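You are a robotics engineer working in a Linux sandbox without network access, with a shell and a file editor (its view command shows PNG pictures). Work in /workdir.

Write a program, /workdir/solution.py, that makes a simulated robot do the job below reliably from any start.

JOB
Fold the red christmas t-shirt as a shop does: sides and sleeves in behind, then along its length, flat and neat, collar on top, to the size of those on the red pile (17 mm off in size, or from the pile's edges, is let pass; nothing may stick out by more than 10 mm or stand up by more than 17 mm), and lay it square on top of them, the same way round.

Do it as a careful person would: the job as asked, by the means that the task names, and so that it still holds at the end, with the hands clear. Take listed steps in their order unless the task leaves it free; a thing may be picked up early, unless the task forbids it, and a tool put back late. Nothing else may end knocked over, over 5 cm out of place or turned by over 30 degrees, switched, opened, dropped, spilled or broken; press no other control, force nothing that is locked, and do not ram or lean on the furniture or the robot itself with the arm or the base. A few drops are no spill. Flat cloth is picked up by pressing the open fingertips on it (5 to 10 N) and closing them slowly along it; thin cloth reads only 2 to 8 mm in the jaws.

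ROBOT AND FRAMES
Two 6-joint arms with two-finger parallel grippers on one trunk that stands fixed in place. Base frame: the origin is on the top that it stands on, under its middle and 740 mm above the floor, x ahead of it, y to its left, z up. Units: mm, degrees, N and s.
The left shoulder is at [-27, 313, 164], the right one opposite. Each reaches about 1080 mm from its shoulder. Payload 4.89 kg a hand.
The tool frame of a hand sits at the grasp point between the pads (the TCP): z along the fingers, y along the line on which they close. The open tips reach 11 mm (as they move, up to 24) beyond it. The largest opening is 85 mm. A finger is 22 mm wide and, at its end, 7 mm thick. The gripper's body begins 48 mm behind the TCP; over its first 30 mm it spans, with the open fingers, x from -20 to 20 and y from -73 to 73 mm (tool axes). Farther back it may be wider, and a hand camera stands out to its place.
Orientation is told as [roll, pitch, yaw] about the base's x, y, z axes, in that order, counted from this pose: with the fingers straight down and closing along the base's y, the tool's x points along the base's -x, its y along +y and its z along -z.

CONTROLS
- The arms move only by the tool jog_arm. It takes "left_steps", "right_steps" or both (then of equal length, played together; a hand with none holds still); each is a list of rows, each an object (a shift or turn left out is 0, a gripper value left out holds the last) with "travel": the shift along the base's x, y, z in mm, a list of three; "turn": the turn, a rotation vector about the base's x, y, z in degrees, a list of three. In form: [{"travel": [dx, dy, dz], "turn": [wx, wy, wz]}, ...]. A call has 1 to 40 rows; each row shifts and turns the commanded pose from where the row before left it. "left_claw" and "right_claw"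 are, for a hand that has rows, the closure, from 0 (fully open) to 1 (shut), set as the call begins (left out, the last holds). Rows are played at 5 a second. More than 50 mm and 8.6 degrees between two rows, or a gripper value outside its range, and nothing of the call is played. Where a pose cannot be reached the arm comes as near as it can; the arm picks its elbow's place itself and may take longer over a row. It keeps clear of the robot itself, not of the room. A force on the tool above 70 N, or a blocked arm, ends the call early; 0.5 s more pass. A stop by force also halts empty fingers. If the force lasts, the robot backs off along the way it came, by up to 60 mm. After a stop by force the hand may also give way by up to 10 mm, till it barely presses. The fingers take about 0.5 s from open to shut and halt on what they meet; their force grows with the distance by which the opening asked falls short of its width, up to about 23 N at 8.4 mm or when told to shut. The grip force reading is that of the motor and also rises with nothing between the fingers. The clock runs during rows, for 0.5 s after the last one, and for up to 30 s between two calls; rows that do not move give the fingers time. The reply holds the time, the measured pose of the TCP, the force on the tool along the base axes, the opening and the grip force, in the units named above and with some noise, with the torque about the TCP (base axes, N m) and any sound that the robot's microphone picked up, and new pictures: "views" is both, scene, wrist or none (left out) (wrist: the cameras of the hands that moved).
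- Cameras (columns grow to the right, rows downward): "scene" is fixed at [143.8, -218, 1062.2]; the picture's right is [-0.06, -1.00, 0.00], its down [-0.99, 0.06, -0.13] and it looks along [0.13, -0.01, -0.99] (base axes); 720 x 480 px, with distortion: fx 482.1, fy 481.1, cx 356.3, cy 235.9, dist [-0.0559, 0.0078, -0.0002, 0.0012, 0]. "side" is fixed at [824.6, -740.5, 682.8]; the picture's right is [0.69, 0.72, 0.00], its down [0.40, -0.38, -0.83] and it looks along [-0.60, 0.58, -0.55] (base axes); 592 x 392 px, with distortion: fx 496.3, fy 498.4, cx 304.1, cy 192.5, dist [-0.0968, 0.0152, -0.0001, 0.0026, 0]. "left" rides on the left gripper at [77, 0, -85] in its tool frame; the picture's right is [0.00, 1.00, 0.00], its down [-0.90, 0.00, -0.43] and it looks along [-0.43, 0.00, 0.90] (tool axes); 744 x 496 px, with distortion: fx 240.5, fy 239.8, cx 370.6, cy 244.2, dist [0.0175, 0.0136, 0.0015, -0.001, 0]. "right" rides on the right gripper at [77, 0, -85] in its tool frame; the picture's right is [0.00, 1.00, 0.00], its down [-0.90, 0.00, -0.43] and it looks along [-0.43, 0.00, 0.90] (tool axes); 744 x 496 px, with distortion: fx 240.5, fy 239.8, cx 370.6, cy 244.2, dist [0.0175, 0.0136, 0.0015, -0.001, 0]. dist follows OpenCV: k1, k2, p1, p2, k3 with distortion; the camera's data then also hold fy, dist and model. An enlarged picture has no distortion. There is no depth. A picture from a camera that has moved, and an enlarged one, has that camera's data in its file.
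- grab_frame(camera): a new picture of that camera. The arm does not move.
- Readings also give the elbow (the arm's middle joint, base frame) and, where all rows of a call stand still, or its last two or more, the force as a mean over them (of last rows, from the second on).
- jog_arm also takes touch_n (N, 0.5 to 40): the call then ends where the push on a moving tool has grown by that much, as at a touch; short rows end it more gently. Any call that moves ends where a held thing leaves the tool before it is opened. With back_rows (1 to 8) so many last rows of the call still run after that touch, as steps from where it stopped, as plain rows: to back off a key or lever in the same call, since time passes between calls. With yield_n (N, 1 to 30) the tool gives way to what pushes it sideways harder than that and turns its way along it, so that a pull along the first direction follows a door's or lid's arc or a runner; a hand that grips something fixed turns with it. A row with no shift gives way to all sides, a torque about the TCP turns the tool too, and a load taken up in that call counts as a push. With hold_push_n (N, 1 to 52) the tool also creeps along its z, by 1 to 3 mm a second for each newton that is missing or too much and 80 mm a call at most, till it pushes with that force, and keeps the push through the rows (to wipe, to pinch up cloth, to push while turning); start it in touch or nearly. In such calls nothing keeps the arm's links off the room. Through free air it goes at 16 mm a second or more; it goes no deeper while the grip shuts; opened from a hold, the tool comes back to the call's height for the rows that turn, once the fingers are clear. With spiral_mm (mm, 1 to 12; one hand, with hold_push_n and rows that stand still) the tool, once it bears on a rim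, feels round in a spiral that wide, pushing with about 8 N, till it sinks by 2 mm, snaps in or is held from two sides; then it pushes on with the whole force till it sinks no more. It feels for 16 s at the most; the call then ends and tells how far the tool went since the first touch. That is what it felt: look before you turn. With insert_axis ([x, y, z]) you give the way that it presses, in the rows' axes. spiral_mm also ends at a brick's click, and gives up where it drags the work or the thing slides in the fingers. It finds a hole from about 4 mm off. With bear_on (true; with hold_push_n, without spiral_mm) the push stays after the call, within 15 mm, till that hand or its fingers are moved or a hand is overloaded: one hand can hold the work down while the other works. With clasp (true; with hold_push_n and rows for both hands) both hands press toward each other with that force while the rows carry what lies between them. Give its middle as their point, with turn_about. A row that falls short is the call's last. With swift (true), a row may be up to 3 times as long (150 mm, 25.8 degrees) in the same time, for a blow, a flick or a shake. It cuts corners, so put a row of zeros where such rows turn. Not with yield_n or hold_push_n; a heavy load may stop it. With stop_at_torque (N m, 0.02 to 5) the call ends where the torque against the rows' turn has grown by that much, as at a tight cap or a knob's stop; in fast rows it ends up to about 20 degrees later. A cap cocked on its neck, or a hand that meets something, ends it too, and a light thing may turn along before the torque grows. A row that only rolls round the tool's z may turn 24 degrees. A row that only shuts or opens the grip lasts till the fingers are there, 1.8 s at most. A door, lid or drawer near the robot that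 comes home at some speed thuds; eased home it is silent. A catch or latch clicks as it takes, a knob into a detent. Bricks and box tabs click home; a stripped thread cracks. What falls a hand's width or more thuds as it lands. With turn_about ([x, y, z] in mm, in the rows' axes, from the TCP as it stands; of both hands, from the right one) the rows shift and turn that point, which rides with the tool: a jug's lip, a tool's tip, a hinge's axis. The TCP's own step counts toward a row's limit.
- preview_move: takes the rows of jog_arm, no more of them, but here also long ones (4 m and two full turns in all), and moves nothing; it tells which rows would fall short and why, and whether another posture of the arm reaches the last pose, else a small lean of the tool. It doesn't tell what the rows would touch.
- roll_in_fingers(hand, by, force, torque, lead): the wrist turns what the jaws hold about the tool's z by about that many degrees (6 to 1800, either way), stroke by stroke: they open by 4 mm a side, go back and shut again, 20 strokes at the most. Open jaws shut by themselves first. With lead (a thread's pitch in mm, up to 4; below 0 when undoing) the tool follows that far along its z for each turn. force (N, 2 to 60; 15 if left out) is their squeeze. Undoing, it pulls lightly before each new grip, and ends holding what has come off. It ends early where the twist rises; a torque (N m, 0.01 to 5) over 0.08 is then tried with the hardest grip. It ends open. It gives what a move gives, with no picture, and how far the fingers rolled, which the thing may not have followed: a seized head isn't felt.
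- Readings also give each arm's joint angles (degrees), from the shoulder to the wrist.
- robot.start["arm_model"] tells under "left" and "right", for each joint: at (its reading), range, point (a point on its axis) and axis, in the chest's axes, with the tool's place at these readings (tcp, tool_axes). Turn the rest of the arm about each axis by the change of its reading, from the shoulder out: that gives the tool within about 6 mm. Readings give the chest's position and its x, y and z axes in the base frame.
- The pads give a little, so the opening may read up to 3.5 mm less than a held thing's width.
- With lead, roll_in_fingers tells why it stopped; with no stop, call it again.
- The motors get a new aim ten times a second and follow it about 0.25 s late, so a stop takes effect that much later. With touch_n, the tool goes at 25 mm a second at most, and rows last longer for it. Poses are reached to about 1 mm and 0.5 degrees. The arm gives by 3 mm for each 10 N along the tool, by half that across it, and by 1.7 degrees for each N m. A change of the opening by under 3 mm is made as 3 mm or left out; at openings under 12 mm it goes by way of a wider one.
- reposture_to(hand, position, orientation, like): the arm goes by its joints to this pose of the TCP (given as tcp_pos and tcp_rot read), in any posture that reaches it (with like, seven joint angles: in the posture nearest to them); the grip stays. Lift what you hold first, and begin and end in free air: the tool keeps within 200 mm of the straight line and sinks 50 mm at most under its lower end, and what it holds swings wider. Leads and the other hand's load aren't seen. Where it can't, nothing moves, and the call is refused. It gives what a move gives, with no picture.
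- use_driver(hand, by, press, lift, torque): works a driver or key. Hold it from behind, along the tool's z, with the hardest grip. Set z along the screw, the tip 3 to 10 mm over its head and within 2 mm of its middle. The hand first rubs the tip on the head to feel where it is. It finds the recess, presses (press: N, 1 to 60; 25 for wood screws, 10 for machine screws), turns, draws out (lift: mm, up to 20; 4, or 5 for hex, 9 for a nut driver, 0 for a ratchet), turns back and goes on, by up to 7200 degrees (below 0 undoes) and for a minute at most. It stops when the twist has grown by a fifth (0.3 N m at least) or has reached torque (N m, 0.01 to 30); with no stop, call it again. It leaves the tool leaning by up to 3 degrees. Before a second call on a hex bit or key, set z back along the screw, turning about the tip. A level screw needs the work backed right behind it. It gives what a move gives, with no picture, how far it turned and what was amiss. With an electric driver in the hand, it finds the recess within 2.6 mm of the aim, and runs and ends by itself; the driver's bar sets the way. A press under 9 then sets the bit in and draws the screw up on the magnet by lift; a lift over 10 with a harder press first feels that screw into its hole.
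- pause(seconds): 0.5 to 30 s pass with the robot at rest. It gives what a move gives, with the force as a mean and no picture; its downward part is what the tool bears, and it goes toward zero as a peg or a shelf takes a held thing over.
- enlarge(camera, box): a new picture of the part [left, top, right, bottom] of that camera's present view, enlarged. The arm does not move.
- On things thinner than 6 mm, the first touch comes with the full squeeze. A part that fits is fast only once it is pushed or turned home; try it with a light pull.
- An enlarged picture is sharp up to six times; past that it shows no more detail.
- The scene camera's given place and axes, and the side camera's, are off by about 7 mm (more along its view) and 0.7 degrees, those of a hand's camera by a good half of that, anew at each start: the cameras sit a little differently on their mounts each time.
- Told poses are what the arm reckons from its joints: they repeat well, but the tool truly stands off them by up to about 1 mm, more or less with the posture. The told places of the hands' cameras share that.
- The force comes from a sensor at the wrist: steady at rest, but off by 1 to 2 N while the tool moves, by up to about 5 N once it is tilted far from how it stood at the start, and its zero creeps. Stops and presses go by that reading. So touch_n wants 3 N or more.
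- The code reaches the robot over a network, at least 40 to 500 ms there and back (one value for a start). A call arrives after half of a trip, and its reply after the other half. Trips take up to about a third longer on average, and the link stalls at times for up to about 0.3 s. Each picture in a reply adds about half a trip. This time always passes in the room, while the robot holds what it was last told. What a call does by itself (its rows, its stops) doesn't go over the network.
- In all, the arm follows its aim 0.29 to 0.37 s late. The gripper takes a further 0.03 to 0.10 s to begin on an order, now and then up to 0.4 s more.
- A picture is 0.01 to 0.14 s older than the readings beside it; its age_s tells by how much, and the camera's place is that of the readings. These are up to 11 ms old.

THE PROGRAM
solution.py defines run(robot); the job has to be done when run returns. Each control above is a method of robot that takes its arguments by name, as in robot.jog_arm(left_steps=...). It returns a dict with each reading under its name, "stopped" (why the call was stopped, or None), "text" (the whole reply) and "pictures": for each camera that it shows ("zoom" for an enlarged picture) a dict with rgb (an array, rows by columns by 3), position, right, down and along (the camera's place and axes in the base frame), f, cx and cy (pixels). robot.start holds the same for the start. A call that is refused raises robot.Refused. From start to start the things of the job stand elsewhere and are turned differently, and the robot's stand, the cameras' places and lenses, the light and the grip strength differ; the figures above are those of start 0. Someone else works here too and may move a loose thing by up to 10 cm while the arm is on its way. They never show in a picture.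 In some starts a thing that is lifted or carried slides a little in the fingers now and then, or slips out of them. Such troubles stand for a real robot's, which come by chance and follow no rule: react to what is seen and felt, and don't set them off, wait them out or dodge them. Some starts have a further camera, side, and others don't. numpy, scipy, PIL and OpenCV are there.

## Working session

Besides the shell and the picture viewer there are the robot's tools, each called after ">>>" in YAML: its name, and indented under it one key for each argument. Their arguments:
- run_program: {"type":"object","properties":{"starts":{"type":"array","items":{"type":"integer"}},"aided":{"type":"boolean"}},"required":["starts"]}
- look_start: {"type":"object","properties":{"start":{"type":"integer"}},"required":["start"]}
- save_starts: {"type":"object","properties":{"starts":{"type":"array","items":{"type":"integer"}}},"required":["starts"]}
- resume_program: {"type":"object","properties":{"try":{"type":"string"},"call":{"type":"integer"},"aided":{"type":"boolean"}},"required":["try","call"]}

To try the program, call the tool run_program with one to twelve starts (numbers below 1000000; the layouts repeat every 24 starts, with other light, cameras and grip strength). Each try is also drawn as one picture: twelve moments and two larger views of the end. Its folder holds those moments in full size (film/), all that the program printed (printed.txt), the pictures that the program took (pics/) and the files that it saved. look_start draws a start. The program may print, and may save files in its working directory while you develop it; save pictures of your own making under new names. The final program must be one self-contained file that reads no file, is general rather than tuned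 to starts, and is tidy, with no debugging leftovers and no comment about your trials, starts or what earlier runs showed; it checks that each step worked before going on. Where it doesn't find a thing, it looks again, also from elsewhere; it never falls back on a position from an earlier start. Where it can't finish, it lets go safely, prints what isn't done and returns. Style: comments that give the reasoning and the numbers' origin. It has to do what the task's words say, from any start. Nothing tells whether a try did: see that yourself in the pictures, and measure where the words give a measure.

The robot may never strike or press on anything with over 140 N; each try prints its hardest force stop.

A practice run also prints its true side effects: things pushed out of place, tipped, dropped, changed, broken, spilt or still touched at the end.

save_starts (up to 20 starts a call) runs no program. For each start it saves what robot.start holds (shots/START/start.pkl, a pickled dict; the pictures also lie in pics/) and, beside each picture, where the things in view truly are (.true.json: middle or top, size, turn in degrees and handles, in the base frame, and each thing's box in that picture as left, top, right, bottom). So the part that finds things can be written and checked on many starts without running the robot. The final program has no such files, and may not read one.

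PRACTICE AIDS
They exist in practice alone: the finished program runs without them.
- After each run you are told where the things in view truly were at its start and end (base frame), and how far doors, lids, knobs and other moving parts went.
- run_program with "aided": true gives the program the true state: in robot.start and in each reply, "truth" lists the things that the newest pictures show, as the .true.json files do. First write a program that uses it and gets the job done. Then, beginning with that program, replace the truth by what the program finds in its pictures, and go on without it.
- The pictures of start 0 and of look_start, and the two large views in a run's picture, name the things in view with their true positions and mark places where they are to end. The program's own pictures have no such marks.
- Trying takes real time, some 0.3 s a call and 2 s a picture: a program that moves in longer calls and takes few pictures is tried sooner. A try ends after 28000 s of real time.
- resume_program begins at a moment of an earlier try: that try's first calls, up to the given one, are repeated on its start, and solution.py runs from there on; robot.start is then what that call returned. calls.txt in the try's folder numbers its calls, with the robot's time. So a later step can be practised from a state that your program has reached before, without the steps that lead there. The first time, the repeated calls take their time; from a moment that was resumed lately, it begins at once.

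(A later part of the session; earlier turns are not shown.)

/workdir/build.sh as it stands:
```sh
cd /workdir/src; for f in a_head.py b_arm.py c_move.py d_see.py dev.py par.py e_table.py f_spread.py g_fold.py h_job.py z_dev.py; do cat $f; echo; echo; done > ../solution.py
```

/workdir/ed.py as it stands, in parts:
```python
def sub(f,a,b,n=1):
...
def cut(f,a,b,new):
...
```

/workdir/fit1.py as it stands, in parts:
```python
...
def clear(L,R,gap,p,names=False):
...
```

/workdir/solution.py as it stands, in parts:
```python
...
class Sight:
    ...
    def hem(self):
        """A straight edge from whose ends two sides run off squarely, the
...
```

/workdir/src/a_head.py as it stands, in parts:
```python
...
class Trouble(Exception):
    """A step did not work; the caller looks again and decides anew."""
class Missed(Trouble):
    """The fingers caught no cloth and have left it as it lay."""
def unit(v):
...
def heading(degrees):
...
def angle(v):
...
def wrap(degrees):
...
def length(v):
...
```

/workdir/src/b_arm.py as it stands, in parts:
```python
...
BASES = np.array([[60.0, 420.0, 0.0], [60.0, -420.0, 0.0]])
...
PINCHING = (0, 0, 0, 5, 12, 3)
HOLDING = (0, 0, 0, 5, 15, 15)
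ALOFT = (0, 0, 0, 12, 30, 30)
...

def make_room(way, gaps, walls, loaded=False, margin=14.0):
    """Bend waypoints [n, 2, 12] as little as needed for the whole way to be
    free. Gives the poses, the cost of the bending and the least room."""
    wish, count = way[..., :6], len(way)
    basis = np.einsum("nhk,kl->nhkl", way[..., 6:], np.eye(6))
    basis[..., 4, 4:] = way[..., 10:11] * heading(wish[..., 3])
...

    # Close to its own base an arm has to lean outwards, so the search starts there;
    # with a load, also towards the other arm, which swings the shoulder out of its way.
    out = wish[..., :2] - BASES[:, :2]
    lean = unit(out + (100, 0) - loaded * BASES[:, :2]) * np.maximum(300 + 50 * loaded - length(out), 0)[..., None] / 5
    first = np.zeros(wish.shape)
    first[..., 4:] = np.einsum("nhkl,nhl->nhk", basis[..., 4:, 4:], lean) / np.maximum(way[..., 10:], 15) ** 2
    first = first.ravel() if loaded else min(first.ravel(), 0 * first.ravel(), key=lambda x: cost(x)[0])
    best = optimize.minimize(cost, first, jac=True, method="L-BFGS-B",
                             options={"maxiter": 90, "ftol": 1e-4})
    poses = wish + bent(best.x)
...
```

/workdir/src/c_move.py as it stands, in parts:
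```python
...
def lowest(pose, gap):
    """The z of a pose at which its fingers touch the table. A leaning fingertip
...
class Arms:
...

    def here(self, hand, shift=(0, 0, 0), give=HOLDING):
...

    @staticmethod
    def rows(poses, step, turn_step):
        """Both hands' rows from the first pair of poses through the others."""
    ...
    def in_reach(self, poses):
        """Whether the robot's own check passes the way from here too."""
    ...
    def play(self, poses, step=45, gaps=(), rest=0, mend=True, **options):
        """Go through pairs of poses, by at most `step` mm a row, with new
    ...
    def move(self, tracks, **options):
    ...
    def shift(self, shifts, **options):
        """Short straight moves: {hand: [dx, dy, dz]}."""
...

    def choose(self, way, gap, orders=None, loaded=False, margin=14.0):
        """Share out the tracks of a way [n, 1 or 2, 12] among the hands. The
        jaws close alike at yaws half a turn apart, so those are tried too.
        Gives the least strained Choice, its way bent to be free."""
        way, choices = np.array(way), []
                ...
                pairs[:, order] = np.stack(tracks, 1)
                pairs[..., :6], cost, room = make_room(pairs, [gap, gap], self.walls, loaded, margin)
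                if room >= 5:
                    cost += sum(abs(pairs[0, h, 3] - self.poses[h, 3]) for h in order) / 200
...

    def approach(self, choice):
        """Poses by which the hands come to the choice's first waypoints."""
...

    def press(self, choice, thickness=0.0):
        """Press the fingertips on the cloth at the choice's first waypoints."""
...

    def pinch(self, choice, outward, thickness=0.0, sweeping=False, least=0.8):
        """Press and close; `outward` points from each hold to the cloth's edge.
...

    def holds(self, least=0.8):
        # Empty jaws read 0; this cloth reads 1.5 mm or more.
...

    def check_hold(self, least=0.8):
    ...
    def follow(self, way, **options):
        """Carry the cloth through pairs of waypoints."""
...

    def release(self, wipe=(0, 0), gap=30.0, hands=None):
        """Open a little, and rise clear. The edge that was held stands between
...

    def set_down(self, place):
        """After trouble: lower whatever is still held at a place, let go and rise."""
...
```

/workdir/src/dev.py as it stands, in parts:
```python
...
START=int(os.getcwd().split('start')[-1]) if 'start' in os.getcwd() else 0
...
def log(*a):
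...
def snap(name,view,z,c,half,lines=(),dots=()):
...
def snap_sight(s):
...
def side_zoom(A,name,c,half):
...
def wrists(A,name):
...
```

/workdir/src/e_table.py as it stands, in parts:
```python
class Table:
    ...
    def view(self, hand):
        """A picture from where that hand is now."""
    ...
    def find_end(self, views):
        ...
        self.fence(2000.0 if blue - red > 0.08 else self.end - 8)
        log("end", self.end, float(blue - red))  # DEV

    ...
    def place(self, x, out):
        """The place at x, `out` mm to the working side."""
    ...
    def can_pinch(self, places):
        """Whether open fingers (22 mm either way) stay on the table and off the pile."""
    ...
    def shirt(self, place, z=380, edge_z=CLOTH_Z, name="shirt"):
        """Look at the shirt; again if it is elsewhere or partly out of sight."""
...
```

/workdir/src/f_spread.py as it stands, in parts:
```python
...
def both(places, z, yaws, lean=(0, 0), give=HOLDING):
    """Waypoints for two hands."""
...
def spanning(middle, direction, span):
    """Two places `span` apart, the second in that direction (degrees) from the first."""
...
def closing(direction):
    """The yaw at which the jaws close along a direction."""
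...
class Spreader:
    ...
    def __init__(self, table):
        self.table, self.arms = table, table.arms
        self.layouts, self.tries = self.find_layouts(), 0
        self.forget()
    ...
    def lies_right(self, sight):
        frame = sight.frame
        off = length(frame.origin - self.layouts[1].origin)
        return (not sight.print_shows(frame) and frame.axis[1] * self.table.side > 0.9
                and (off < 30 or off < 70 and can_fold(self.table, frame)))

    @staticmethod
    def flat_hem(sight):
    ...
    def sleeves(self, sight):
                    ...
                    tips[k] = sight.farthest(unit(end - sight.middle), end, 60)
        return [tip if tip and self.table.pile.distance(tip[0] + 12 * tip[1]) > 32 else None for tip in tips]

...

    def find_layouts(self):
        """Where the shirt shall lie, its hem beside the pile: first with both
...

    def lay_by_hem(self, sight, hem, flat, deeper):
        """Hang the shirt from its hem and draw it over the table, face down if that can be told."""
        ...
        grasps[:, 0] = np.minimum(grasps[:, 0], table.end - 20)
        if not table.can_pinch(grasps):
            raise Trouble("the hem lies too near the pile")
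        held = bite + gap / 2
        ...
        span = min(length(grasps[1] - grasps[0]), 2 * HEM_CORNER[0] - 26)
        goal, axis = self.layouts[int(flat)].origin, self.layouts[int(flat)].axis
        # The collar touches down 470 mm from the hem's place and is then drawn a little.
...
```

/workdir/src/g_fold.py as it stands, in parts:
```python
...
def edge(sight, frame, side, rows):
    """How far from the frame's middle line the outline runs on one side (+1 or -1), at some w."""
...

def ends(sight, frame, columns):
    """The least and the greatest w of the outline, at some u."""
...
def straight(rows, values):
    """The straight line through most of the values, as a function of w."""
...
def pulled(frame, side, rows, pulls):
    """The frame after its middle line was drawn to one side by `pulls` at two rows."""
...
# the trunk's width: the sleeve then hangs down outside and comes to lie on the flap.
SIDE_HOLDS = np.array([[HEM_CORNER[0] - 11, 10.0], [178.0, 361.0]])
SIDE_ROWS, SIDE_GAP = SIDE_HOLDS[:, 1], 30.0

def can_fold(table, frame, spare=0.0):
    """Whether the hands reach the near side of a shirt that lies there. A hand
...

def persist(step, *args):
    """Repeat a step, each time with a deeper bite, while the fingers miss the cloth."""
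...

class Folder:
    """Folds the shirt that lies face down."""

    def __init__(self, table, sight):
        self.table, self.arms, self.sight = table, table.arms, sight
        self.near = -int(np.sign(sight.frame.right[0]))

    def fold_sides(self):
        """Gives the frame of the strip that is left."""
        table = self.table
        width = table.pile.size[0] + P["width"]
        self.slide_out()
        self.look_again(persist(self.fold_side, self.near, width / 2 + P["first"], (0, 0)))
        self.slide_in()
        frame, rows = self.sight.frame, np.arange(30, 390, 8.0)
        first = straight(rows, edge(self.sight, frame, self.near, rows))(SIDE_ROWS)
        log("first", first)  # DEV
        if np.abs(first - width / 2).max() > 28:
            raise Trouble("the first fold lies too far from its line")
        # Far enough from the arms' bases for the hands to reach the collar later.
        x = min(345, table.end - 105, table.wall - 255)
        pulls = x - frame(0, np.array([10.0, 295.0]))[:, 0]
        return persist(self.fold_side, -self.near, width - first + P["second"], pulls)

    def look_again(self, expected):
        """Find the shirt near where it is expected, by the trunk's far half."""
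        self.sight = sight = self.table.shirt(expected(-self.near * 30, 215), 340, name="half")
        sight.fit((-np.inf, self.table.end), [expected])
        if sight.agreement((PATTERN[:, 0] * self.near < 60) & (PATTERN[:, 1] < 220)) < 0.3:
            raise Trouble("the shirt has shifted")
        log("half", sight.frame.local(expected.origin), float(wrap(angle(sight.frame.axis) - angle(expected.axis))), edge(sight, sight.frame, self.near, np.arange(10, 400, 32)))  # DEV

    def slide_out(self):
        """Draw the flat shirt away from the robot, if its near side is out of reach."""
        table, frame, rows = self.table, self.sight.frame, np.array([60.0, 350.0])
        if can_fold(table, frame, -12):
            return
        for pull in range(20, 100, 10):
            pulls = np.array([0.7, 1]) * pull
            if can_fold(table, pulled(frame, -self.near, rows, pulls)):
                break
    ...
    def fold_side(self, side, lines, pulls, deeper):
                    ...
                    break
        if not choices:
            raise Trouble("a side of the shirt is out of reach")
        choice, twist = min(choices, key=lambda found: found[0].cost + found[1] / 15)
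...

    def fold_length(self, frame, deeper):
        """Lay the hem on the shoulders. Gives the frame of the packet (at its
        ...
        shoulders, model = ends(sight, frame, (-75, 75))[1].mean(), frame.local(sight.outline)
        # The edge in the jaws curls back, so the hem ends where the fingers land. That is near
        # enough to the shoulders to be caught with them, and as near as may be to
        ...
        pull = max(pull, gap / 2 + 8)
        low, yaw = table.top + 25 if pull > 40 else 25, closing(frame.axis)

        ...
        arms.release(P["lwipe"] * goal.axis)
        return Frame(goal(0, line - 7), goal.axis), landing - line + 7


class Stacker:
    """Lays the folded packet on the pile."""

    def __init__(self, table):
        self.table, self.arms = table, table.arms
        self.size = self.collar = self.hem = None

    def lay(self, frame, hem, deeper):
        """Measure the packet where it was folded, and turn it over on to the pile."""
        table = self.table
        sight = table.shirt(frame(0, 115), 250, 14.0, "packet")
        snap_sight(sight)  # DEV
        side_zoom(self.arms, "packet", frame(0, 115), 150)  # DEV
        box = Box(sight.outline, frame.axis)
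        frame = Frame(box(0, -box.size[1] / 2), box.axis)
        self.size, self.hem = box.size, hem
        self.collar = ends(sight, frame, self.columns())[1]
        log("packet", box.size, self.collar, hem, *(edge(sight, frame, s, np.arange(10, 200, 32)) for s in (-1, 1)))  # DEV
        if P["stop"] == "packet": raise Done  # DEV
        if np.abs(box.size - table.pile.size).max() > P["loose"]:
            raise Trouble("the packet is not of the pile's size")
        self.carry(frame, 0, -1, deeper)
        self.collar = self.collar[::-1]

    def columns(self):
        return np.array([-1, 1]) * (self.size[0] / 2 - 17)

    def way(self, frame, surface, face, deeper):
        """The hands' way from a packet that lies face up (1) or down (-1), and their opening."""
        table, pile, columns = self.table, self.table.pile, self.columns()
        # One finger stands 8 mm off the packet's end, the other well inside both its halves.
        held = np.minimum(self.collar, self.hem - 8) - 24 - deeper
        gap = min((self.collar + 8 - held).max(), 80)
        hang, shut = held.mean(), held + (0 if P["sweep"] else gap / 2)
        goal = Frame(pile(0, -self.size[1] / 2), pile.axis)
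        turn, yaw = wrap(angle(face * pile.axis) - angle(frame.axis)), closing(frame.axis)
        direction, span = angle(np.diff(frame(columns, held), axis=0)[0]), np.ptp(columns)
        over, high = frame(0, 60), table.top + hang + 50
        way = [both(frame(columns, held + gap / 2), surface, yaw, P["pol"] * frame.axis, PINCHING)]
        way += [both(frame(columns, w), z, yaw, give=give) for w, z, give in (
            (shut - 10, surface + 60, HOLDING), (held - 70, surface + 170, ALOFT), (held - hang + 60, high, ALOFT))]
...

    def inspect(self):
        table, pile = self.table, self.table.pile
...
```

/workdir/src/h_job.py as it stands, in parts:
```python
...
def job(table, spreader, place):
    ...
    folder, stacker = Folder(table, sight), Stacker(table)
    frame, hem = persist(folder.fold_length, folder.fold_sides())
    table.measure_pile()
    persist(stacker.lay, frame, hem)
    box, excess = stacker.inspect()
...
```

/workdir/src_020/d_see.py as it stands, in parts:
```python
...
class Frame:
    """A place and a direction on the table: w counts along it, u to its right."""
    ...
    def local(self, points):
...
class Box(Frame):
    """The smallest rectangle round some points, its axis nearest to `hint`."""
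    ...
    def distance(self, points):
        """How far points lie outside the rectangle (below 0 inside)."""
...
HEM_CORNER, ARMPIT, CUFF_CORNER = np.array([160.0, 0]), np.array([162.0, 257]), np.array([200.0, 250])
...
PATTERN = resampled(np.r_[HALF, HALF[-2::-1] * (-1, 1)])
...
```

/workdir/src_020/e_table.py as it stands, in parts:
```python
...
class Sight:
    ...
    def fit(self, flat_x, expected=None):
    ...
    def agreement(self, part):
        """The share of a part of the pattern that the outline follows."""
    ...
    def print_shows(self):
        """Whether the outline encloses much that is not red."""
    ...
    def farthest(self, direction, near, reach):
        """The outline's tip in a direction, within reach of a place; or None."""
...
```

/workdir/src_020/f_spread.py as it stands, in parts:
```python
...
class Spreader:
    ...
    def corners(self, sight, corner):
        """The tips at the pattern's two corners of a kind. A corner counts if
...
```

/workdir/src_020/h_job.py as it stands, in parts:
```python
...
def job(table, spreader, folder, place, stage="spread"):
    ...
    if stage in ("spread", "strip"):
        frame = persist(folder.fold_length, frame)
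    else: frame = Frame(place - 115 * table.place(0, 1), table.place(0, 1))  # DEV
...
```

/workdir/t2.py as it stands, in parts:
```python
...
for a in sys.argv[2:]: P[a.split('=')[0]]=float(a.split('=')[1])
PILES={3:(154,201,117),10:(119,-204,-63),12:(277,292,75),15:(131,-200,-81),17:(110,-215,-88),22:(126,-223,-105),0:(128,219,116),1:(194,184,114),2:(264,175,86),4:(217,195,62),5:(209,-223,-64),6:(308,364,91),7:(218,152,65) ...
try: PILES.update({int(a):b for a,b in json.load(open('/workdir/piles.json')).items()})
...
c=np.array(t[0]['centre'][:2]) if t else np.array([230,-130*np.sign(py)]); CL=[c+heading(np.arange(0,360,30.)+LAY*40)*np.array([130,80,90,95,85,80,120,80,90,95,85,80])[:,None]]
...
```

```bash
cd /workdir; cp -r src src_023; grep -h "^ready" runs/023_start19/log.txt | head -12 | cut -c1-90; python3 - <<'E'
from ed import *
# --- planner: two first guesses with a load, and a sorted list of choices
sub('b_arm.py','''def make_room(way, gaps, walls, loaded=False, margin=14.0):
    """Bend waypoints [n, 2, 12] as little as needed for the whole way to be
    free. Gives the poses, the cost of the bending and the least room."""''','''def make_room(way, gaps, walls, loaded=False, margin=14.0, behind=False):
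    """Bend waypoints [n, 2, 12] as little as needed for the whole way to be
    free. Gives the poses, the cost of the bending and the least room."""''')
cut('b_arm.py','    # Close to its own base an arm has','    first = np.zeros(wish.shape)','''    # Close to its own base an arm has to lean outwards, so the search starts there;
    # with a load, also towards the other arm, which swings the shoulder out of its way.
    # Or the arm reaches round behind its base, and leaves the front to the other.
    out = wish[..., :2] - BASES[:, :2]
    lean = unit(out + (100, 0) - loaded * BASES[:, :2]) * np.maximum(300 + 50 * loaded - length(out), 0)[..., None] / 5
    if behind:
        close = np.clip((230 - length(out)) / 100, 0, 1)[..., None]
        lean += close * (np.sign(BASES[:, :2]) * (-22, -12) - lean) + close[:, ::-1] * (45, 0)
''')
sub('c_move.py','''    def choose(self, way, gap, orders=None, loaded=False, margin=14.0):
        """Share out the tracks of a way [n, 1 or 2, 12] among the hands. The
        jaws close alike at yaws half a turn apart, so those are tried too.
        Gives the least strained Choice, its way bent to be free."""''','''    def choices(self, way, gap, orders=None, loaded=False, margin=14.0, behind=False):
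        """Share out the tracks of a way [n, 1 or 2, 12] among the hands. The
        jaws close alike at yaws half a turn apart, so those are tried too.
        Gives each Choice that can be bent to be free, the least strained first."""''')
sub('c_move.py','self.walls, loaded, margin)\n                if room >= 5','self.walls, loaded, margin, behind)\n                if room >= 5')
cut('c_move.py','        if not choices:\n','    def approach','''        return sorted(choices, key=lambda choice: choice.cost)

    def choose(self, way, gap, orders=None):
        for choice in self.choices(way, gap, orders):
            log("choice", choice.cost, choice.hands)  # DEV
            return choice
        raise Trouble("the hands can't reach there")

''')
cut('c_move.py','    def pinch(self','    def holds(','''    def pinch(self, choice, outward, thickness=0.0, least=0.8):
        """Press and close; `outward` points from each hold to the cloth's edge.
        The jaws then have to read more than `least`."""
        hands, gap = choice.hands, choice.gap
        self.press(choice, thickness)
        target = self.poses.copy()
        target[hands, 2] += [lowest(target[h], 0) - lowest(target[h], gap) for h in hands]
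        self.play([target], gaps={h: 0 for h in hands}, rest=3)
        self.holding += hands
        if not self.holds(least):
            self.release(30 * outward, gap, hands, 20)
            raise Missed("the fingers did not catch the cloth")

''')
cut('c_move.py','    def release(self','    def set_down','''    def release(self, wipe=(0, 0), gap=30.0, hands=None, rise=0.0):
        """Open a little, and rise clear. The edge that was held stands between
        the jaws; a low stroke of each hand by `wipe` lays it down first."""
        hands = list(self.holding if hands is None else hands)
        self.holding = [h for h in self.holding if h not in hands]
        if hands:
            self.play([self.poses], gaps={h: gap for h in hands})
            self.move({h: [self.here(h, (*stroke, rise)), self.here(h, (*stroke, 50), ALOFT)]
                       for h, stroke in zip(hands, np.broadcast_to(wipe, (len(hands), 2)))}, step=14)

''')
# --- spreading
sub('f_spread.py','self.layouts, self.tries = self.find_layouts(), 0','self.layout, self.tries = self.find_layout(), 0')
cut('f_spread.py','        off = length(frame.origin - self.layouts[1]','    @staticmethod\n    def flat_hem','''        return (not sight.print_shows(frame) and frame.axis[1] * self.table.side > 0.9
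                and length(frame.origin - self.layout.origin) < 70)

''')
sub('f_spread.py','''        return [tip if tip and self.table.pile''','''        if any(tips) and not all(tips) and self.ends:
            # Laid out along a diagonal, one sleeve lies farthest from the robot,
            # and the other at the end that is farther from it.
            apex = sight.farthest(np.array([1.0, 0]), sight.middle, 400)
            end = max((end for end, _ in self.ends), key=lambda end: length(end - apex[0]))
            tips = [apex, sight.farthest(unit(end - sight.middle), end, 60)]
        return [tip if tip and self.table.pile''')
cut('f_spread.py','    def find_layouts','    def lay_by_hem','''    def find_layout(self):
        """Where the shirt shall lie: its hem beside the pile, and both the hem's corners in reach."""
        table = self.table
        x = min(table.end - 178, table.wall - 280, 330)
        # The collar has to touch down at x = 320 or more to pass the nearest arm's base.
        collar = max(min(x + 80, table.reach - 165), x + 45, P["collarx"])
        layout = Frame(table.place(x, max(table.border + 32, -110)), table.place(collar - x, 455))
        log("layouts", layout.origin, layout.axis)  # DEV
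        return layout

''')
sub('f_spread.py','''        if not table.can_pinch(grasps):
            raise Trouble("the hem lies too near the pile")''','''        grasps += np.outer(np.clip(34 - table.pile.distance(grasps), 0, 25), 1.3 * frame.axis)
        if not table.can_pinch(grasps):
            raise Trouble("the hem lies too near the pile")''')
sub('f_spread.py','goal, axis = self.layouts[int(flat)].origin, self.layouts[int(flat)].axis','goal, axis = self.layout.origin, self.layout.axis')
sub('e_table.py','''        log("end", self.end''','''        # Up to here a hand can pinch: on the table, and with room for its knuckles.
        self.reach = min(self.end - 20, self.wall - 70)
        log("end", self.end''')
# --- folding
cut('g_fold.py','def can_fold','def persist','''def elbow_room(table, frame):
    """How well a hand reaches the near shoulder of a shirt that lies there. It has to
    lean by 23 degrees at 160 mm from its base, and by more straight ahead of it."""
    seam = frame(*(SIDE_HOLDS[1] * (-np.sign(frame.right[0]), 1)))
    return length(seam - table.place(*BASES[0, :2])) - 0.3 * max(abs(seam[1]) - 360, 0)


def slide(arms, frame, u, rows, pulls):
    """Press the shut fingers on two places and draw the cloth to its right
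    by `pulls`. Gives the frame in which it then lies."""
    goal = pulled(frame, 1, rows, pulls)
    yaw, turn = closing(frame.axis), wrap(angle(goal.axis) - angle(frame.axis))
    log("slide", pulls, np.array(u, float))  # DEV
    choice = arms.choose([both(frame(u, rows), 0, yaw, give=PINCHING),
                          both(goal(u, rows), 0, yaw + turn, give=PINCHING)], 0)
    arms.press(choice, 1)
    last = choice.way[-1].copy()
    last[:, 2] = arms.poses[:, 2] + [lowest(pose, 0) for pose in last] - [lowest(pose, 0) for pose in arms.poses]
    arms.move({h: [last[h]] for h in (0, 1)}, step=16)
    arms.shift({0: (0, 0, 50), 1: (0, 0, 50)})
    return goal


''')
cut('g_fold.py','class Folder','    def fold_length','''class Folder:
    """Folds the shirt that lies face down. The table is too narrow for both
    its sides to be in reach at once, so it is slid to and fro."""

    def __init__(self, table, sight):
        self.table, self.arms, self.sight, self.frame = table, table.arms, sight, sight.frame
        self.far = int(np.sign(sight.frame.right[0]))

    def fold_sides(self):
        """The far side comes first: hanging over the table's edge, it would
        draw the shirt after it. Gives the frame of the strip that is left."""
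        width, rows = self.table.pile.size[0] + P["width"], np.arange(30, 390, 8.0)
        self.slide_in()
        persist(self.fold_side, self.far, np.full(2, width / 2), None)
        self.slide_out()
        self.look_again(-self.far)
        first = straight(rows, edge(self.sight, self.frame, self.far, rows))(SIDE_ROWS)
        log("first", first)  # DEV
        if np.abs(first - width / 2).max() > 28:
            raise Trouble("the first fold lies too far from its line")
        persist(self.fold_side, -self.far, width - first, first)
        return self.frame

    def look_again(self, side):
        """Find the shirt near where it is expected, by one half of its trunk."""
        expected = self.frame
        self.sight = sight = self.table.shirt(expected(side * 30, 215), 340, name="half")
        sight.fit((-np.inf, self.table.end), [expected])
        if sight.agreement((PATTERN[:, 0] * side > -60) & (PATTERN[:, 1] < 220)) < 0.3:
            raise Trouble("the shirt has shifted")
        self.frame = sight.frame
        log("half", sight.frame.local(expected.origin), float(wrap(angle(sight.frame.axis) - angle(expected.axis))), edge(sight, sight.frame, -side, np.arange(10, 400, 32)))  # DEV

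    def slide_in(self):
        """Draw the flat shirt towards the robot, if its far side is out of reach."""
        rows = np.array([60.0, 350.0])
        beyond = self.frame(self.far * SIDE_HOLDS[:, 0], SIDE_ROWS)[:, 0] - self.table.reach
        if beyond.max() > 8:
            pulls = np.interp(rows, SIDE_ROWS, np.maximum(beyond + 8, 0))
            self.frame = slide(self.arms, self.frame, -self.far * P["inu"], rows, -self.far * pulls)
            self.look_again(self.far)

    def slide_out(self):
        """Draw the half-folded shirt away from the robot, till its near side is in reach."""
        table, frame, rows = self.table, self.frame, np.array([60.0, 350.0])
        if elbow_room(table, frame) > 175:
            return
        # The fold may overhang the table's edge by 30 mm at the collar, but not at the hem.
        most = np.minimum(table.end - np.array([100, 62]), table.wall - 140)
        for x in np.arange(most[1] - 100, most[1] + 1, 10):
            pulls = np.maximum(np.minimum((x - 30, x), most) - frame(0, rows)[:, 0], 0)
            if elbow_room(table, pulled(frame, self.far, rows, pulls)) > 190:
                break
        u = np.minimum(table.reach - frame(0, rows)[:, 0] - pulls, 60)
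        self.frame = slide(self.arms, frame, self.far * u, rows, self.far * pulls)

    def fold_side(self, side, lines, opposite, deeper):
        """Turn one side over, so that the fold's outside comes to u = lines;
        `opposite` is where the other side's fold runs, if there is one."""
        if deeper:
            self.look_again(side)
        arms, sight, frame = self.arms, self.sight, self.frame
        u = np.array([np.median(edge(sight, frame, side, row + np.array([-6, 2, 10]))) for row in SIDE_ROWS]) - 11
        u = np.minimum(u - (deeper, 0), (np.inf, SIDE_HOLDS[1, 0]))
        u -= np.maximum(frame(side * u, SIDE_ROWS)[:, 0] - (self.table.end - 20), 0)
        # Closing drags the cloth outwards by most of the inner finger's way.
        goal = pulled(frame, side, SIDE_ROWS, np.array([11.0, 8.0]))

        def choice_at(twist):
            # The jaws at the seam are twisted from across the shirt towards the seam's own line.
            jaws, rows = heading(np.array([0.0, -twist])), SIDE_ROWS - (0, deeper + twist / 9)
            held_u, held_w = (np.c_[u, rows] - SIDE_GAP / 2 * jaws).T
            yaw, line = closing(frame(side * jaws[:, 0], jaws[:, 1]) - frame.origin), lines + P["short"]
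            flap = held_u - line
            way = [both(frame(side * u, rows), 0, yaw, give=PINCHING), both(frame(side * (u + 4), held_w), 14, yaw)]
            # The flap rolls over in a low arc, drawn 6 mm longer to keep it smooth.
            way += [both(goal(side * (line + out * flap), held_w + (0, 6)), z + up * np.minimum(0.8 * flap, 75), yaw)
                    for out, z, up in ((1, 14, 0), (0.5, 10, 0.7), (-0.1, 10, 1), (-0.7, 14, 0.5), (-1, P["trimz"], 0))]
            return arms.choose(way, SIDE_GAP)

        # A hand can lean only across its jaws' line, so near its base it needs that twist.
        choices = []
        for twist in (0, 25, 45, 60):
            with contextlib.suppress(Trouble):
                choices.append((choice_at(twist), twist))
                if choices[-1][0].cost < 4:
                    break
        if not choices:
            raise Trouble("a side of the shirt is out of reach")
        choice, twist = min(choices, key=lambda found: found[0].cost + found[1] / 15)
        log("side", side, twist, np.array(lines), u, goal.origin, float(angle(goal.axis)), choice.way[0, :, :6])  # DEV
        arms.pinch(choice, side * frame.right)
        arms.follow(choice.way[1:], step=25, rest=1)
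        # The flap has stopped short. Each hand's camera shows how far the fold
        # has still to roll; the hand goes twice as far.
        shifts = {}
        for k, hand in enumerate(choice.hands):
            near = self.table.sight(self.table.view(hand), 8.0, goal(0, SIDE_ROWS[k]))
            rows = ((12, 90), (330, 405))[k]
            ahead = fold_in(near, goal, side, rows, lines[k] + P["short"]) - lines[k]
            other = 0 if opposite is None else fold_in(near, goal, -side, rows, opposite[k]) - opposite[k]
            log("trim", k, float(ahead), float(other))  # DEV
            if near: snap("trim", near.view, 8.0, goal(0, SIDE_ROWS[k]), 170, dots=[(p, (0, 255, 0)) for p in near.outline[near.seen]])  # DEV
            travel = np.clip(2 * (ahead + other + P["trim"]), 0, 80)
            shifts[hand] = (*(-side * travel * goal.right), P["sidez"] - P["trimz"])
        arms.shift(shifts, step=14)
        arms.release(-P["swipe"] * side * goal.right, P["srel"], rise=P["swipe"])
        self.frame = goal

''')
sub('g_fold.py','''def ends(''','''def fold_in(sight, frame, side, rows, expected):
    """How far from the frame's middle line a fold shows between two rows. A
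    sleeve may lie across it, so the inner part of the outline counts."""
    if sight is None:
        return expected
    u, w = frame.local(sight.outline).T
    fold = (sight.seen & (side * sight.normals @ frame.right > 0.85) & (np.abs(side * u - expected) < 30)
            & (w > rows[0]) & (w < rows[1]))
    log("   fold_in", side, int(fold.sum()), side * u[fold][::2])  # DEV
    return np.percentile(side * u[fold], 35) if fold.sum() > 3 else expected


def ends(''')
cut('g_fold.py','        # The edge in the jaws curls back','        low, yaw = table.top + 25','''        # The hem's edge unrolls 29 mm beyond the fingers. It has to end 9 to 26 mm
        # short of the shoulders, for a pinch there to catch both halves; within
        # that, the fold goes where the packet gets the pile's length.
        landing = 2 * (model[:, 1].max() - table.pile.size[1] - P["longer"]) - held.mean()
        landing = np.clip(landing, shoulders - P["lfar"], shoulders - P["lnear"])
        line = (held.mean() + landing) / 2
        flap = line - held
        # Drawn towards the pile's side, the collar comes away from the arm's base.
        # The first 25 mm of that only take up slack.
        pull = min(table.side * frame(0, shoulders)[1] - 235, table.side * frame(0, line)[1] - table.border - 55)
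        pull = max(pull + 25, gap / 2 + 8)
''')
sub('g_fold.py','return Frame(goal(0, line - 7), goal.axis), landing - line + 7','return Frame(goal(0, line), goal.axis)')
cut('g_fold.py','class Stacker','    def inspect','''class Stacker:
    """Lays the folded packet on the pile."""

    def __init__(self, table):
        self.table, self.arms = table, table.arms
        self.size = self.corners = None

    def measure(self, frame):
        """The packet's frame, at its fold and towards its collar."""
        table = self.table
        sight = table.shirt(frame(0, 115), 250, 14.0, "packet")
        snap_sight(sight)  # DEV
        side_zoom(self.arms, "packet", frame(0, 115), 150)  # DEV
        box = Box(sight.outline, frame.axis)
        frame, self.size = Frame(box(0, -box.size[1] / 2), box.axis), box.size
        if np.abs(box.size - table.pile.size).max() > P["loose"]:
            raise Trouble("the packet is not of the pile's size")
        self.corners = ends(sight, frame, self.columns())[1]
        log("packet", box.size, self.corners, *(edge(sight, frame, s, np.arange(10, 200, 32)) for s in (-1, 1)))  # DEV
        return frame

    def lay(self, frame, deeper):
        """Turn the packet over on to the pile, from where both its corners are in easy reach."""
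        table, frame, rows = self.table, self.measure(frame), np.array([45.0, 175.0])
        far = np.sign(frame.right[0])
        beyond = frame(far * self.columns()[1], self.size[1])[0] - min(table.reach + 4, table.wall - 110)
        if beyond > 0:
            frame = self.measure(slide(self.arms, frame, -40 * far, rows, np.full(2, -far * (beyond + 10))))
        self.carry(frame, 0, -1, deeper)
        self.corners = self.corners[::-1]

    def columns(self, inset=17):
        return np.array([-1, 1]) * (self.size[0] / 2 - inset)

    def way(self, frame, surface, face, inset, deeper):
        """The hands' way from a packet that lies face up (1) or down (-1), and their opening."""
        table, pile, columns = self.table, self.table.pile, self.columns(inset)
        # One finger stands just off the packet's end, the other well inside both its halves.
        gap = P["pgap"] + 2 * deeper
        held = self.corners + P["poff"] - gap
        hang, goal = held.mean(), Frame(pile(0, -self.size[1] / 2), pile.axis)
        turn, yaw = wrap(angle(face * pile.axis) - angle(frame.axis)), closing(frame.axis)
        direction, span = angle(np.diff(frame(columns, held), axis=0)[0]), np.ptp(columns)
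        over, high = frame(0, 60), table.top + hang + 50
        way = [both(frame(columns, held + gap / 2), surface, yaw, give=PINCHING)]
        way += [both(frame(columns, w), z, yaw, give=give) for w, z, give in (
            (held + gap / 2 - 20, surface + 60, HOLDING), (held - 65, surface + 175, ALOFT), (held - hang + 60, high, ALOFT))]
        way += [both(spanning((over + goal(0, -10)) / 2, direction + turn / 2, span), high, yaw + turn / 2, give=ALOFT)]
        way += [both(goal(face * 1.03 * columns, held - hang + w), table.top + z, yaw + turn, give=ALOFT if z > 80 else HOLDING)
                for w, z in ((-P["drag"], hang + 45), (-P["drag"], hang - 5), (0.25 * hang, 0.8 * hang),
                             (0.7 * hang, 0.42 * hang), (hang + P["over"], P["endz"]))]
        return way, gap

    def plan(self, frame, surface, face, deeper):
        """A way that the robot's own check passes. Beside an arm's base there
        is little room, and the hands may have to hold nearer together."""
        arms = self.arms
        for inset, margin in ((17, 14), (17, 26), (30, 14), (30, 26), (30, 40)):
            way, gap = self.way(frame, surface, face, inset, deeper)
            choices = [c for behind in (False, True) for c in arms.choices(way, gap, None, True, margin, behind)]
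            for choice in sorted(choices, key=lambda c: c.cost)[:3]:
                with contextlib.suppress(Trouble):
                    if arms.in_reach([*arms.approach(choice), *choice.way[1:, :, :6]]):
                        log("carry", inset, margin, choice.cost, choice.way[0, :, :6], choice.way[6, :, :6], choice.way[9, :, :6])  # DEV
                        return choice
        raise Trouble("there is no free way to the pile")

    def carry(self, frame, surface, face, deeper):
        """Take the packet by its corners at the collar, through all its layers,
        so that it hangs closed; then lay it face up on the pile, fold first."""
        arms, choice = self.arms, self.plan(frame, surface, face, deeper)
        # Both halves together read 6.5 mm or more, and 5.5 as they hang; one half reads under 4.5.
        arms.pinch(choice, frame.axis, 4, P["pleast"])
        arms.play(choice.way[1:4, :, :6], step=35, rest=2)
        wrists(arms, "lift")  # DEV
        arms.check_hold(P["hleast"])
        arms.play(choice.way[4:6, :, :6], step=35, rest=2)
        arms.check_hold(P["hleast"])
        arms.play(choice.way[6:, :, :6], step=25)
        arms.release(P["pwipe"] * self.table.pile.axis, P["prel"])

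''')
sub('h_job.py','frame, hem = persist(folder.fold_length','frame = persist(folder.fold_length')
sub('h_job.py','persist(stacker.lay, frame, hem)','persist(stacker.lay, frame)')
sub('g_fold.py','SIDE_HOLDS = np.array([[HEM_CORNER[0] - 11, 10.0], [178.0, 361.0]])','SIDE_HOLDS = np.array([[HEM_CORNER[0] - 11, 10.0], [P["hu"], 361.0 - 0.55 * (P["hu"] - 178)]])')
for f in ('t2.py',):
    s=open(f).read().replace('18:(90,-170,-90)','18:(81,-209,-75)').replace('17:(110,-215,-88)','17:(106,-210,-87)'); open(f,'w').write(s)
E
cat > src/par.py <<'E'
P=dict(lays=14,attempts=2,tmax=330,stop='',loose=45,hgap=28,hbite=8,width=3,longer=7,lnear=38,lfar=55,lwipe=50,collarx=320,inu=60,hu=178,
 short=10,trim=0,trimz=22,sidez=13,swipe=0,srel=30,
 pgap=54,poff=9,drag=10,over=12,endz=12,pwipe=55,prel=30,pleast=5.0,hleast=3.5,relay=1,survey=0)
VARS={}
P.update(VARS.get(START,{}))
E
cat > src/z_dev.py <<'E'
_run=run
def run(robot):
    t0=time.time(); c0=time.process_time()
    try: _run(robot)
    except Done: pass
    except Exception as e: log('EXC',traceback.format_exc()[-900:]); print('EXC',str(e)[:150])
    log('real',time.time()-t0,time.process_time()-c0)
E
sh build.sh; cat t2.py | cut -c1-260
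```

```text
ready? 0.17 0.24 [499.7, -69.1] 163.9 False
ready? 0.68 0.38 [439.5, -125.6] 175.9 False
ready? 0.72 0.8 [276.8, 105.4] -72.1 False
ready? 0.72 0.81 [277.2, 105.4] -72.2 False
ready? 0.72 0.81 [277.1, 105.4] -72.1 False
ready? 0.71 0.8 [277.1, 105.6] -72.2 False
ready? 0.26 0.37 [13.4, 65.9] -41.9 False
ready? 0.17 0.26 [-5.3, 29.7] -27.9 False
ready? 0.48 0.5 [254.3, 143.3] -85.1 False
ready? 0.51 0.49 [259.1, 143.2] -86.9 False
ready? 0.48 0.5 [253.6, 143.7] -84.9 False
ready? 0.53 0.5 [259, 143.1] -87.0 False
"""dry run: kinematic robot, painted scene, scripted cloth"""
import sys,os,json,numpy as np
from fake import Fake
k=int(sys.argv[1]); os.makedirs(f'/tmp/f_start{k}',exist_ok=True); src=open('solution.py').read(); os.chdir(f'/tmp/f_start{k}'); open('log.txt','w'); os.system('rm -f s*.png')
exec(src); P['attempts']=1; P['pleast']=P['hleast']=1; exec(open('/workdir/dbg.py').read())
for a in sys.argv[2:]: P[a.split('=')[0]]=float(a.split('=')[1])
PILES={3:(154,201,117),10:(119,-204,-63),12:(277,292,75),15:(131,-200,-81),17:(106,-210,-87),22:(126,-223,-105),0:(128,219,116),1:(194,184,114),2:(264,175,86),4:(217,195,62),5:(209,-223,-64),6:(308,364,91),7:(218,152,65),8:(145,-207,-95),9:(134,-227,-90),11:(1
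try: PILES.update({int(a):b for a,b in json.load(open('/workdir/piles.json')).items()})
except Exception: pass
FA=LAY in (0,1,2,3,4,6,7,12,19,21); END={3:454,12:453,22:658,4:408,13:553,9:606,10:606,15:602,17:605,18:606}.get(LAY,450 if FA else 657)
px,py,pa=PILES[LAY]; PF=Frame((px,py),heading(pa+90.))
R=Fake(LAY); R.start['pictures'].pop('side',None); t=json.load(open(f'/workdir/shots/{LAY}/pics/000_scene.true.json'))['things']; t=[q for q in t if 'christmas' in q['name']]
c=np.array(t[0]['centre'][:2]) if t else np.array([230,-130*np.sign(py)]); CL=[c+heading(np.arange(0,360,30.)+LAY*40)*np.array([130,80,90,95,85,80,120,80,90,95,85,80])[:,None]]
def grab(camera):
    if camera=='scene': return {}
    p=dict(R.start['pictures'][camera]); T=Rotation.from_euler('xyz',R.st[camera+'_tcp_rot'],degrees=True).as_matrix()*[-1,1,-1]
    p.update(position=np.array(R.st[camera+'_tcp_pos'])+T@[77,0,-85],right=T@[0,1,0],down=T@unit([-.9,0,-.43]),along=T@unit([-.43,0,.9]))
    im=np.full((496,744,3),200,np.uint8); v=View(p)
    def poly(q,z,col):
        q=resampled(np.array(q,float)); cv2.fillPoly(im,[np.int32(np.stack(v.pixels(q,z),-1)*8)],col,cv2.LINE_AA,3)
    poly([(END,-500),(END+400,-500),(END+400,500),(END,500)],0,(150,160,190) if FA else (240,240,240))
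    for q in CL: poly(q,3,(160,40,50))
    poly(PF(*(FOLDED/2*[[-1,-1],[1,-1],[1,1],[-1,1]]).T),42,(160,40,50)); ring=heading(np.arange(0,360,10.))
    poly(PF(0,-55)+67*ring,42,(220,215,200)); poly(PF(0,-55)+25*ring,42,(40,130,70)); p['rgb']=im
    return dict(R.st,pictures={camera:p})
R.grab_frame=grab
def hook(cls,name,before=None,after=None):
    f=getattr(cls,name)
    def g(s,*a,**k):
        if before: before(s,*a)
        r=f(s,*a,**k)
        if after: after(s,r,*a)
        return r
    setattr(cls,name,g)
def tail(s,choice,*a):
    if not s.holding and len(choice.hands)==1:
        sg=-np.sign(py); b=(sg*PF(*(FOLDED/2*[[-1,-1],[1,-1],[1,1],[-1,1]]).T)[:,1]).max(); x=min(380,END-(100 if FA else 188))
        CL[:]=[np.array([(x,sg*(b+165)),(x+40,sg*(b+230)),(x+40,sg*(b+380)),(x-40,sg*(b+380)),(x-40,sg*(b+230))])]
hook(Arms,'pinch',tail)
def laid(s,r,*a):
    f=Frame((min(END-35,s.table.wall-110,460),r[1]),(-1,0)); CL[:]=[f(*np.array([(160,0),(162,240),(215,290),(-215,290),(-162,240),(-160,0)],float).T)]
hook(Spreader,'lay_towards_robot',after=laid)
S={}
def flat(s,r,*a):
    CL[:]=[min(s.layouts,key=lambda f:length(f(0,210)-r))(*PATTERN.T)]; S['lo'],S['hi']=-999,999
hook(Spreader,'lay_by_hem',after=flat)
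def paint(f): CL[:]=[f(np.clip(PATTERN[:,0],S['lo'],S['hi']),PATTERN[:,1])]
def folded(s,r,side,line,*a): S['hi' if side>0 else 'lo']=side*np.mean(line); paint(r)
hook(Folder,'fold_side',after=folded); hook(Folder,'look_again',before=lambda s,f:paint(f))
def packet(s,r,*a): CL[:]=[r[0](np.clip(PATTERN[:,0],-93,93),np.maximum(PATTERN[:,1]-208,0))]
hook(Folder,'fold_length',after=packet); hook(Stacker,'carry',after=lambda *a:CL.clear())
run(R); L=[l.strip() for l in open('log.txt') if not l.startswith(' ')]
print(k,'t',R.st['time_s'],L[-1],[l[7:-2].replace(', ','').replace(' (','(') for l in L if l.startswith('choice')],*[l for l in L if l.startswith(('TROUBLE','layouts','slide','side'))])
if any(l.startswith('EXC') for l in L): print(open('log.txt').read()[-900:])
```

```bash
cd /workdir && ls && wc -l src/*.py && cat build.sh && cat src/par.py && cat t2.py
```

```text
arm.py
build.sh
coll.py
dbg.py
dry.sh
ds.py
e1.py
e10.py
e11.py
e12.py
e13.py
e2.py
e3.py
e4.py
e5.py
e6.py
e7.py
e8.py
e9.py
ed.py
fake.py
fit.pkl
fit0.py
fit1.py
fit2.py
last.sh
lg.py
lib0.py
lib1.py
lib2.py
mont.py
pics
runs
sheet.py
shots
solution.py
src
src_018
src_020
src_023
start0
t1.py
t10.py
t11.py
t12.py
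t13.py
t14.py
t15.py
t16.py
t17.py
t18.py
t2.py
t3.py
t4.py
t5.py
t6.py
t7.py
t8.py
t9.py
tr.sh
util.py
v
   46 src/a_head.py
  203 src/b_arm.py
  269 src/c_move.py
  312 src/d_see.py
   56 src/dev.py
  169 src/e_table.py
  280 src/f_spread.py
  345 src/g_fold.py
   33 src/h_job.py
    5 src/par.py
    7 src/z_dev.py
 1725 total
cd /workdir/src; for f in a_head.py b_arm.py c_move.py d_see.py dev.py par.py e_table.py f_spread.py g_fold.py h_job.py z_dev.py; do cat $f; echo; echo; done > ../solution.py
P=dict(lays=14,attempts=2,tmax=330,stop='',loose=45,hgap=28,hbite=8,width=3,longer=7,lnear=38,lfar=55,lwipe=50,collarx=320,inu=60,hu=178,
 short=10,trim=0,trimz=22,sidez=13,swipe=0,srel=30,
 pgap=54,poff=9,drag=10,over=12,endz=12,pwipe=55,prel=30,pleast=5.0,hleast=3.5,relay=1,survey=0)
VARS={}
P.update(VARS.get(START,{}))
"""dry run: kinematic robot, painted scene, scripted cloth"""
import sys,os,json,numpy as np
from fake import Fake
k=int(sys.argv[1]); os.makedirs(f'/tmp/f_start{k}',exist_ok=True); src=open('solution.py').read(); os.chdir(f'/tmp/f_start{k}'); open('log.txt','w'); os.system('rm -f s*.png')
exec(src); P['attempts']=1; P['pleast']=P['hleast']=1; exec(open('/workdir/dbg.py').read())
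for a in sys.argv[2:]: P[a.split('=')[0]]=float(a.split('=')[1])
PILES={3:(154,201,117),10:(119,-204,-63),12:(277,292,75),15:(131,-200,-81),17:(106,-210,-87),22:(126,-223,-105),0:(128,219,116),1:(194,184,114),2:(264,175,86),4:(217,195,62),5:(209,-223,-64),6:(308,364,91),7:(218,152,65),8:(145,-207,-95),9:(134,-227,-90),11:(197,-207,-83),13:(176,-175,-72),14:(251,-272,-74),16:(267,-276,-99),18:(81,-209,-75),19:(297,217,88),20:(264,-224,-70),21:(282,212,102),23:(264,-119,-109)}
try: PILES.update({int(a):b for a,b in json.load(open('/workdir/piles.json')).items()})
except Exception: pass
FA=LAY in (0,1,2,3,4,6,7,12,19,21); END={3:454,12:453,22:658,4:408,13:553,9:606,10:606,15:602,17:605,18:606}.get(LAY,450 if FA else 657)
px,py,pa=PILES[LAY]; PF=Frame((px,py),heading(pa+90.))
R=Fake(LAY); R.start['pictures'].pop('side',None); t=json.load(open(f'/workdir/shots/{LAY}/pics/000_scene.true.json'))['things']; t=[q for q in t if 'christmas' in q['name']]
c=np.array(t[0]['centre'][:2]) if t else np.array([230,-130*np.sign(py)]); CL=[c+heading(np.arange(0,360,30.)+LAY*40)*np.array([130,80,90,95,85,80,120,80,90,95,85,80])[:,None]]
def grab(camera):
    if camera=='scene': return {}
    p=dict(R.start['pictures'][camera]); T=Rotation.from_euler('xyz',R.st[camera+'_tcp_rot'],degrees=True).as_matrix()*[-1,1,-1]
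    p.update(position=np.array(R.st[camera+'_tcp_pos'])+T@[77,0,-85],right=T@[0,1,0],down=T@unit([-.9,0,-.43]),along=T@unit([-.43,0,.9]))
    im=np.full((496,744,3),200,np.uint8); v=View(p)
    def poly(q,z,col):
        q=resampled(np.array(q,float)); cv2.fillPoly(im,[np.int32(np.stack(v.pixels(q,z),-1)*8)],col,cv2.LINE_AA,3)
    poly([(END,-500),(END+400,-500),(END+400,500),(END,500)],0,(150,160,190) if FA else (240,240,240))
    for q in CL: poly(q,3,(160,40,50))
    poly(PF(*(FOLDED/2*[[-1,-1],[1,-1],[1,1],[-1,1]]).T),42,(160,40,50)); ring=heading(np.arange(0,360,10.))
    poly(PF(0,-55)+67*ring,42,(220,215,200)); poly(PF(0,-55)+25*ring,42,(40,130,70)); p['rgb']=im
    return dict(R.st,pictures={camera:p})
R.grab_frame=grab
def hook(cls,name,before=None,after=None):
    f=getattr(cls,name)
    def g(s,*a,**k):
        if before: before(s,*a)
        r=f(s,*a,**k)
        if after: after(s,r,*a)
        return r
    setattr(cls,name,g)
def tail(s,choice,*a):
    if not s.holding and len(choice.hands)==1:
        sg=-np.sign(py); b=(sg*PF(*(FOLDED/2*[[-1,-1],[1,-1],[1,1],[-1,1]]).T)[:,1]).max(); x=min(380,END-(100 if FA else 188))
        CL[:]=[np.array([(x,sg*(b+165)),(x+40,sg*(b+230)),(x+40,sg*(b+380)),(x-40,sg*(b+380)),(x-40,sg*(b+230))])]
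hook(Arms,'pinch',tail)
def laid(s,r,*a):
    f=Frame((min(END-35,s.table.wall-110,460),r[1]),(-1,0)); CL[:]=[f(*np.array([(160,0),(162,240),(215,290),(-215,290),(-162,240),(-160,0)],float).T)]
hook(Spreader,'lay_towards_robot',after=laid)
S={}
def flat(s,r,*a):
    CL[:]=[min(s.layouts,key=lambda f:length(f(0,210)-r))(*PATTERN.T)]; S['lo'],S['hi']=-999,999
hook(Spreader,'lay_by_hem',after=flat)
def paint(f): CL[:]=[f(np.clip(PATTERN[:,0],S['lo'],S['hi']),PATTERN[:,1])]
def folded(s,r,side,line,*a): S['hi' if side>0 else 'lo']=side*np.mean(line); paint(r)
hook(Folder,'fold_side',after=folded); hook(Folder,'look_again',before=lambda s,f:paint(f))
def packet(s,r,*a): CL[:]=[r[0](np.clip(PATTERN[:,0],-93,93),np.maximum(PATTERN[:,1]-208,0))]
hook(Folder,'fold_length',after=packet); hook(Stacker,'carry',after=lambda *a:CL.clear())
run(R); L=[l.strip() for l in open('log.txt') if not l.startswith(' ')]
print(k,'t',R.st['time_s'],L[-1],[l[7:-2].replace(', ','').replace(' (','(') for l in L if l.startswith('choice')],*[l for l in L if l.startswith(('TROUBLE','layouts','slide','side'))])
if any(l.startswith('EXC') for l in L): print(open('log.txt').read()[-900:])
```

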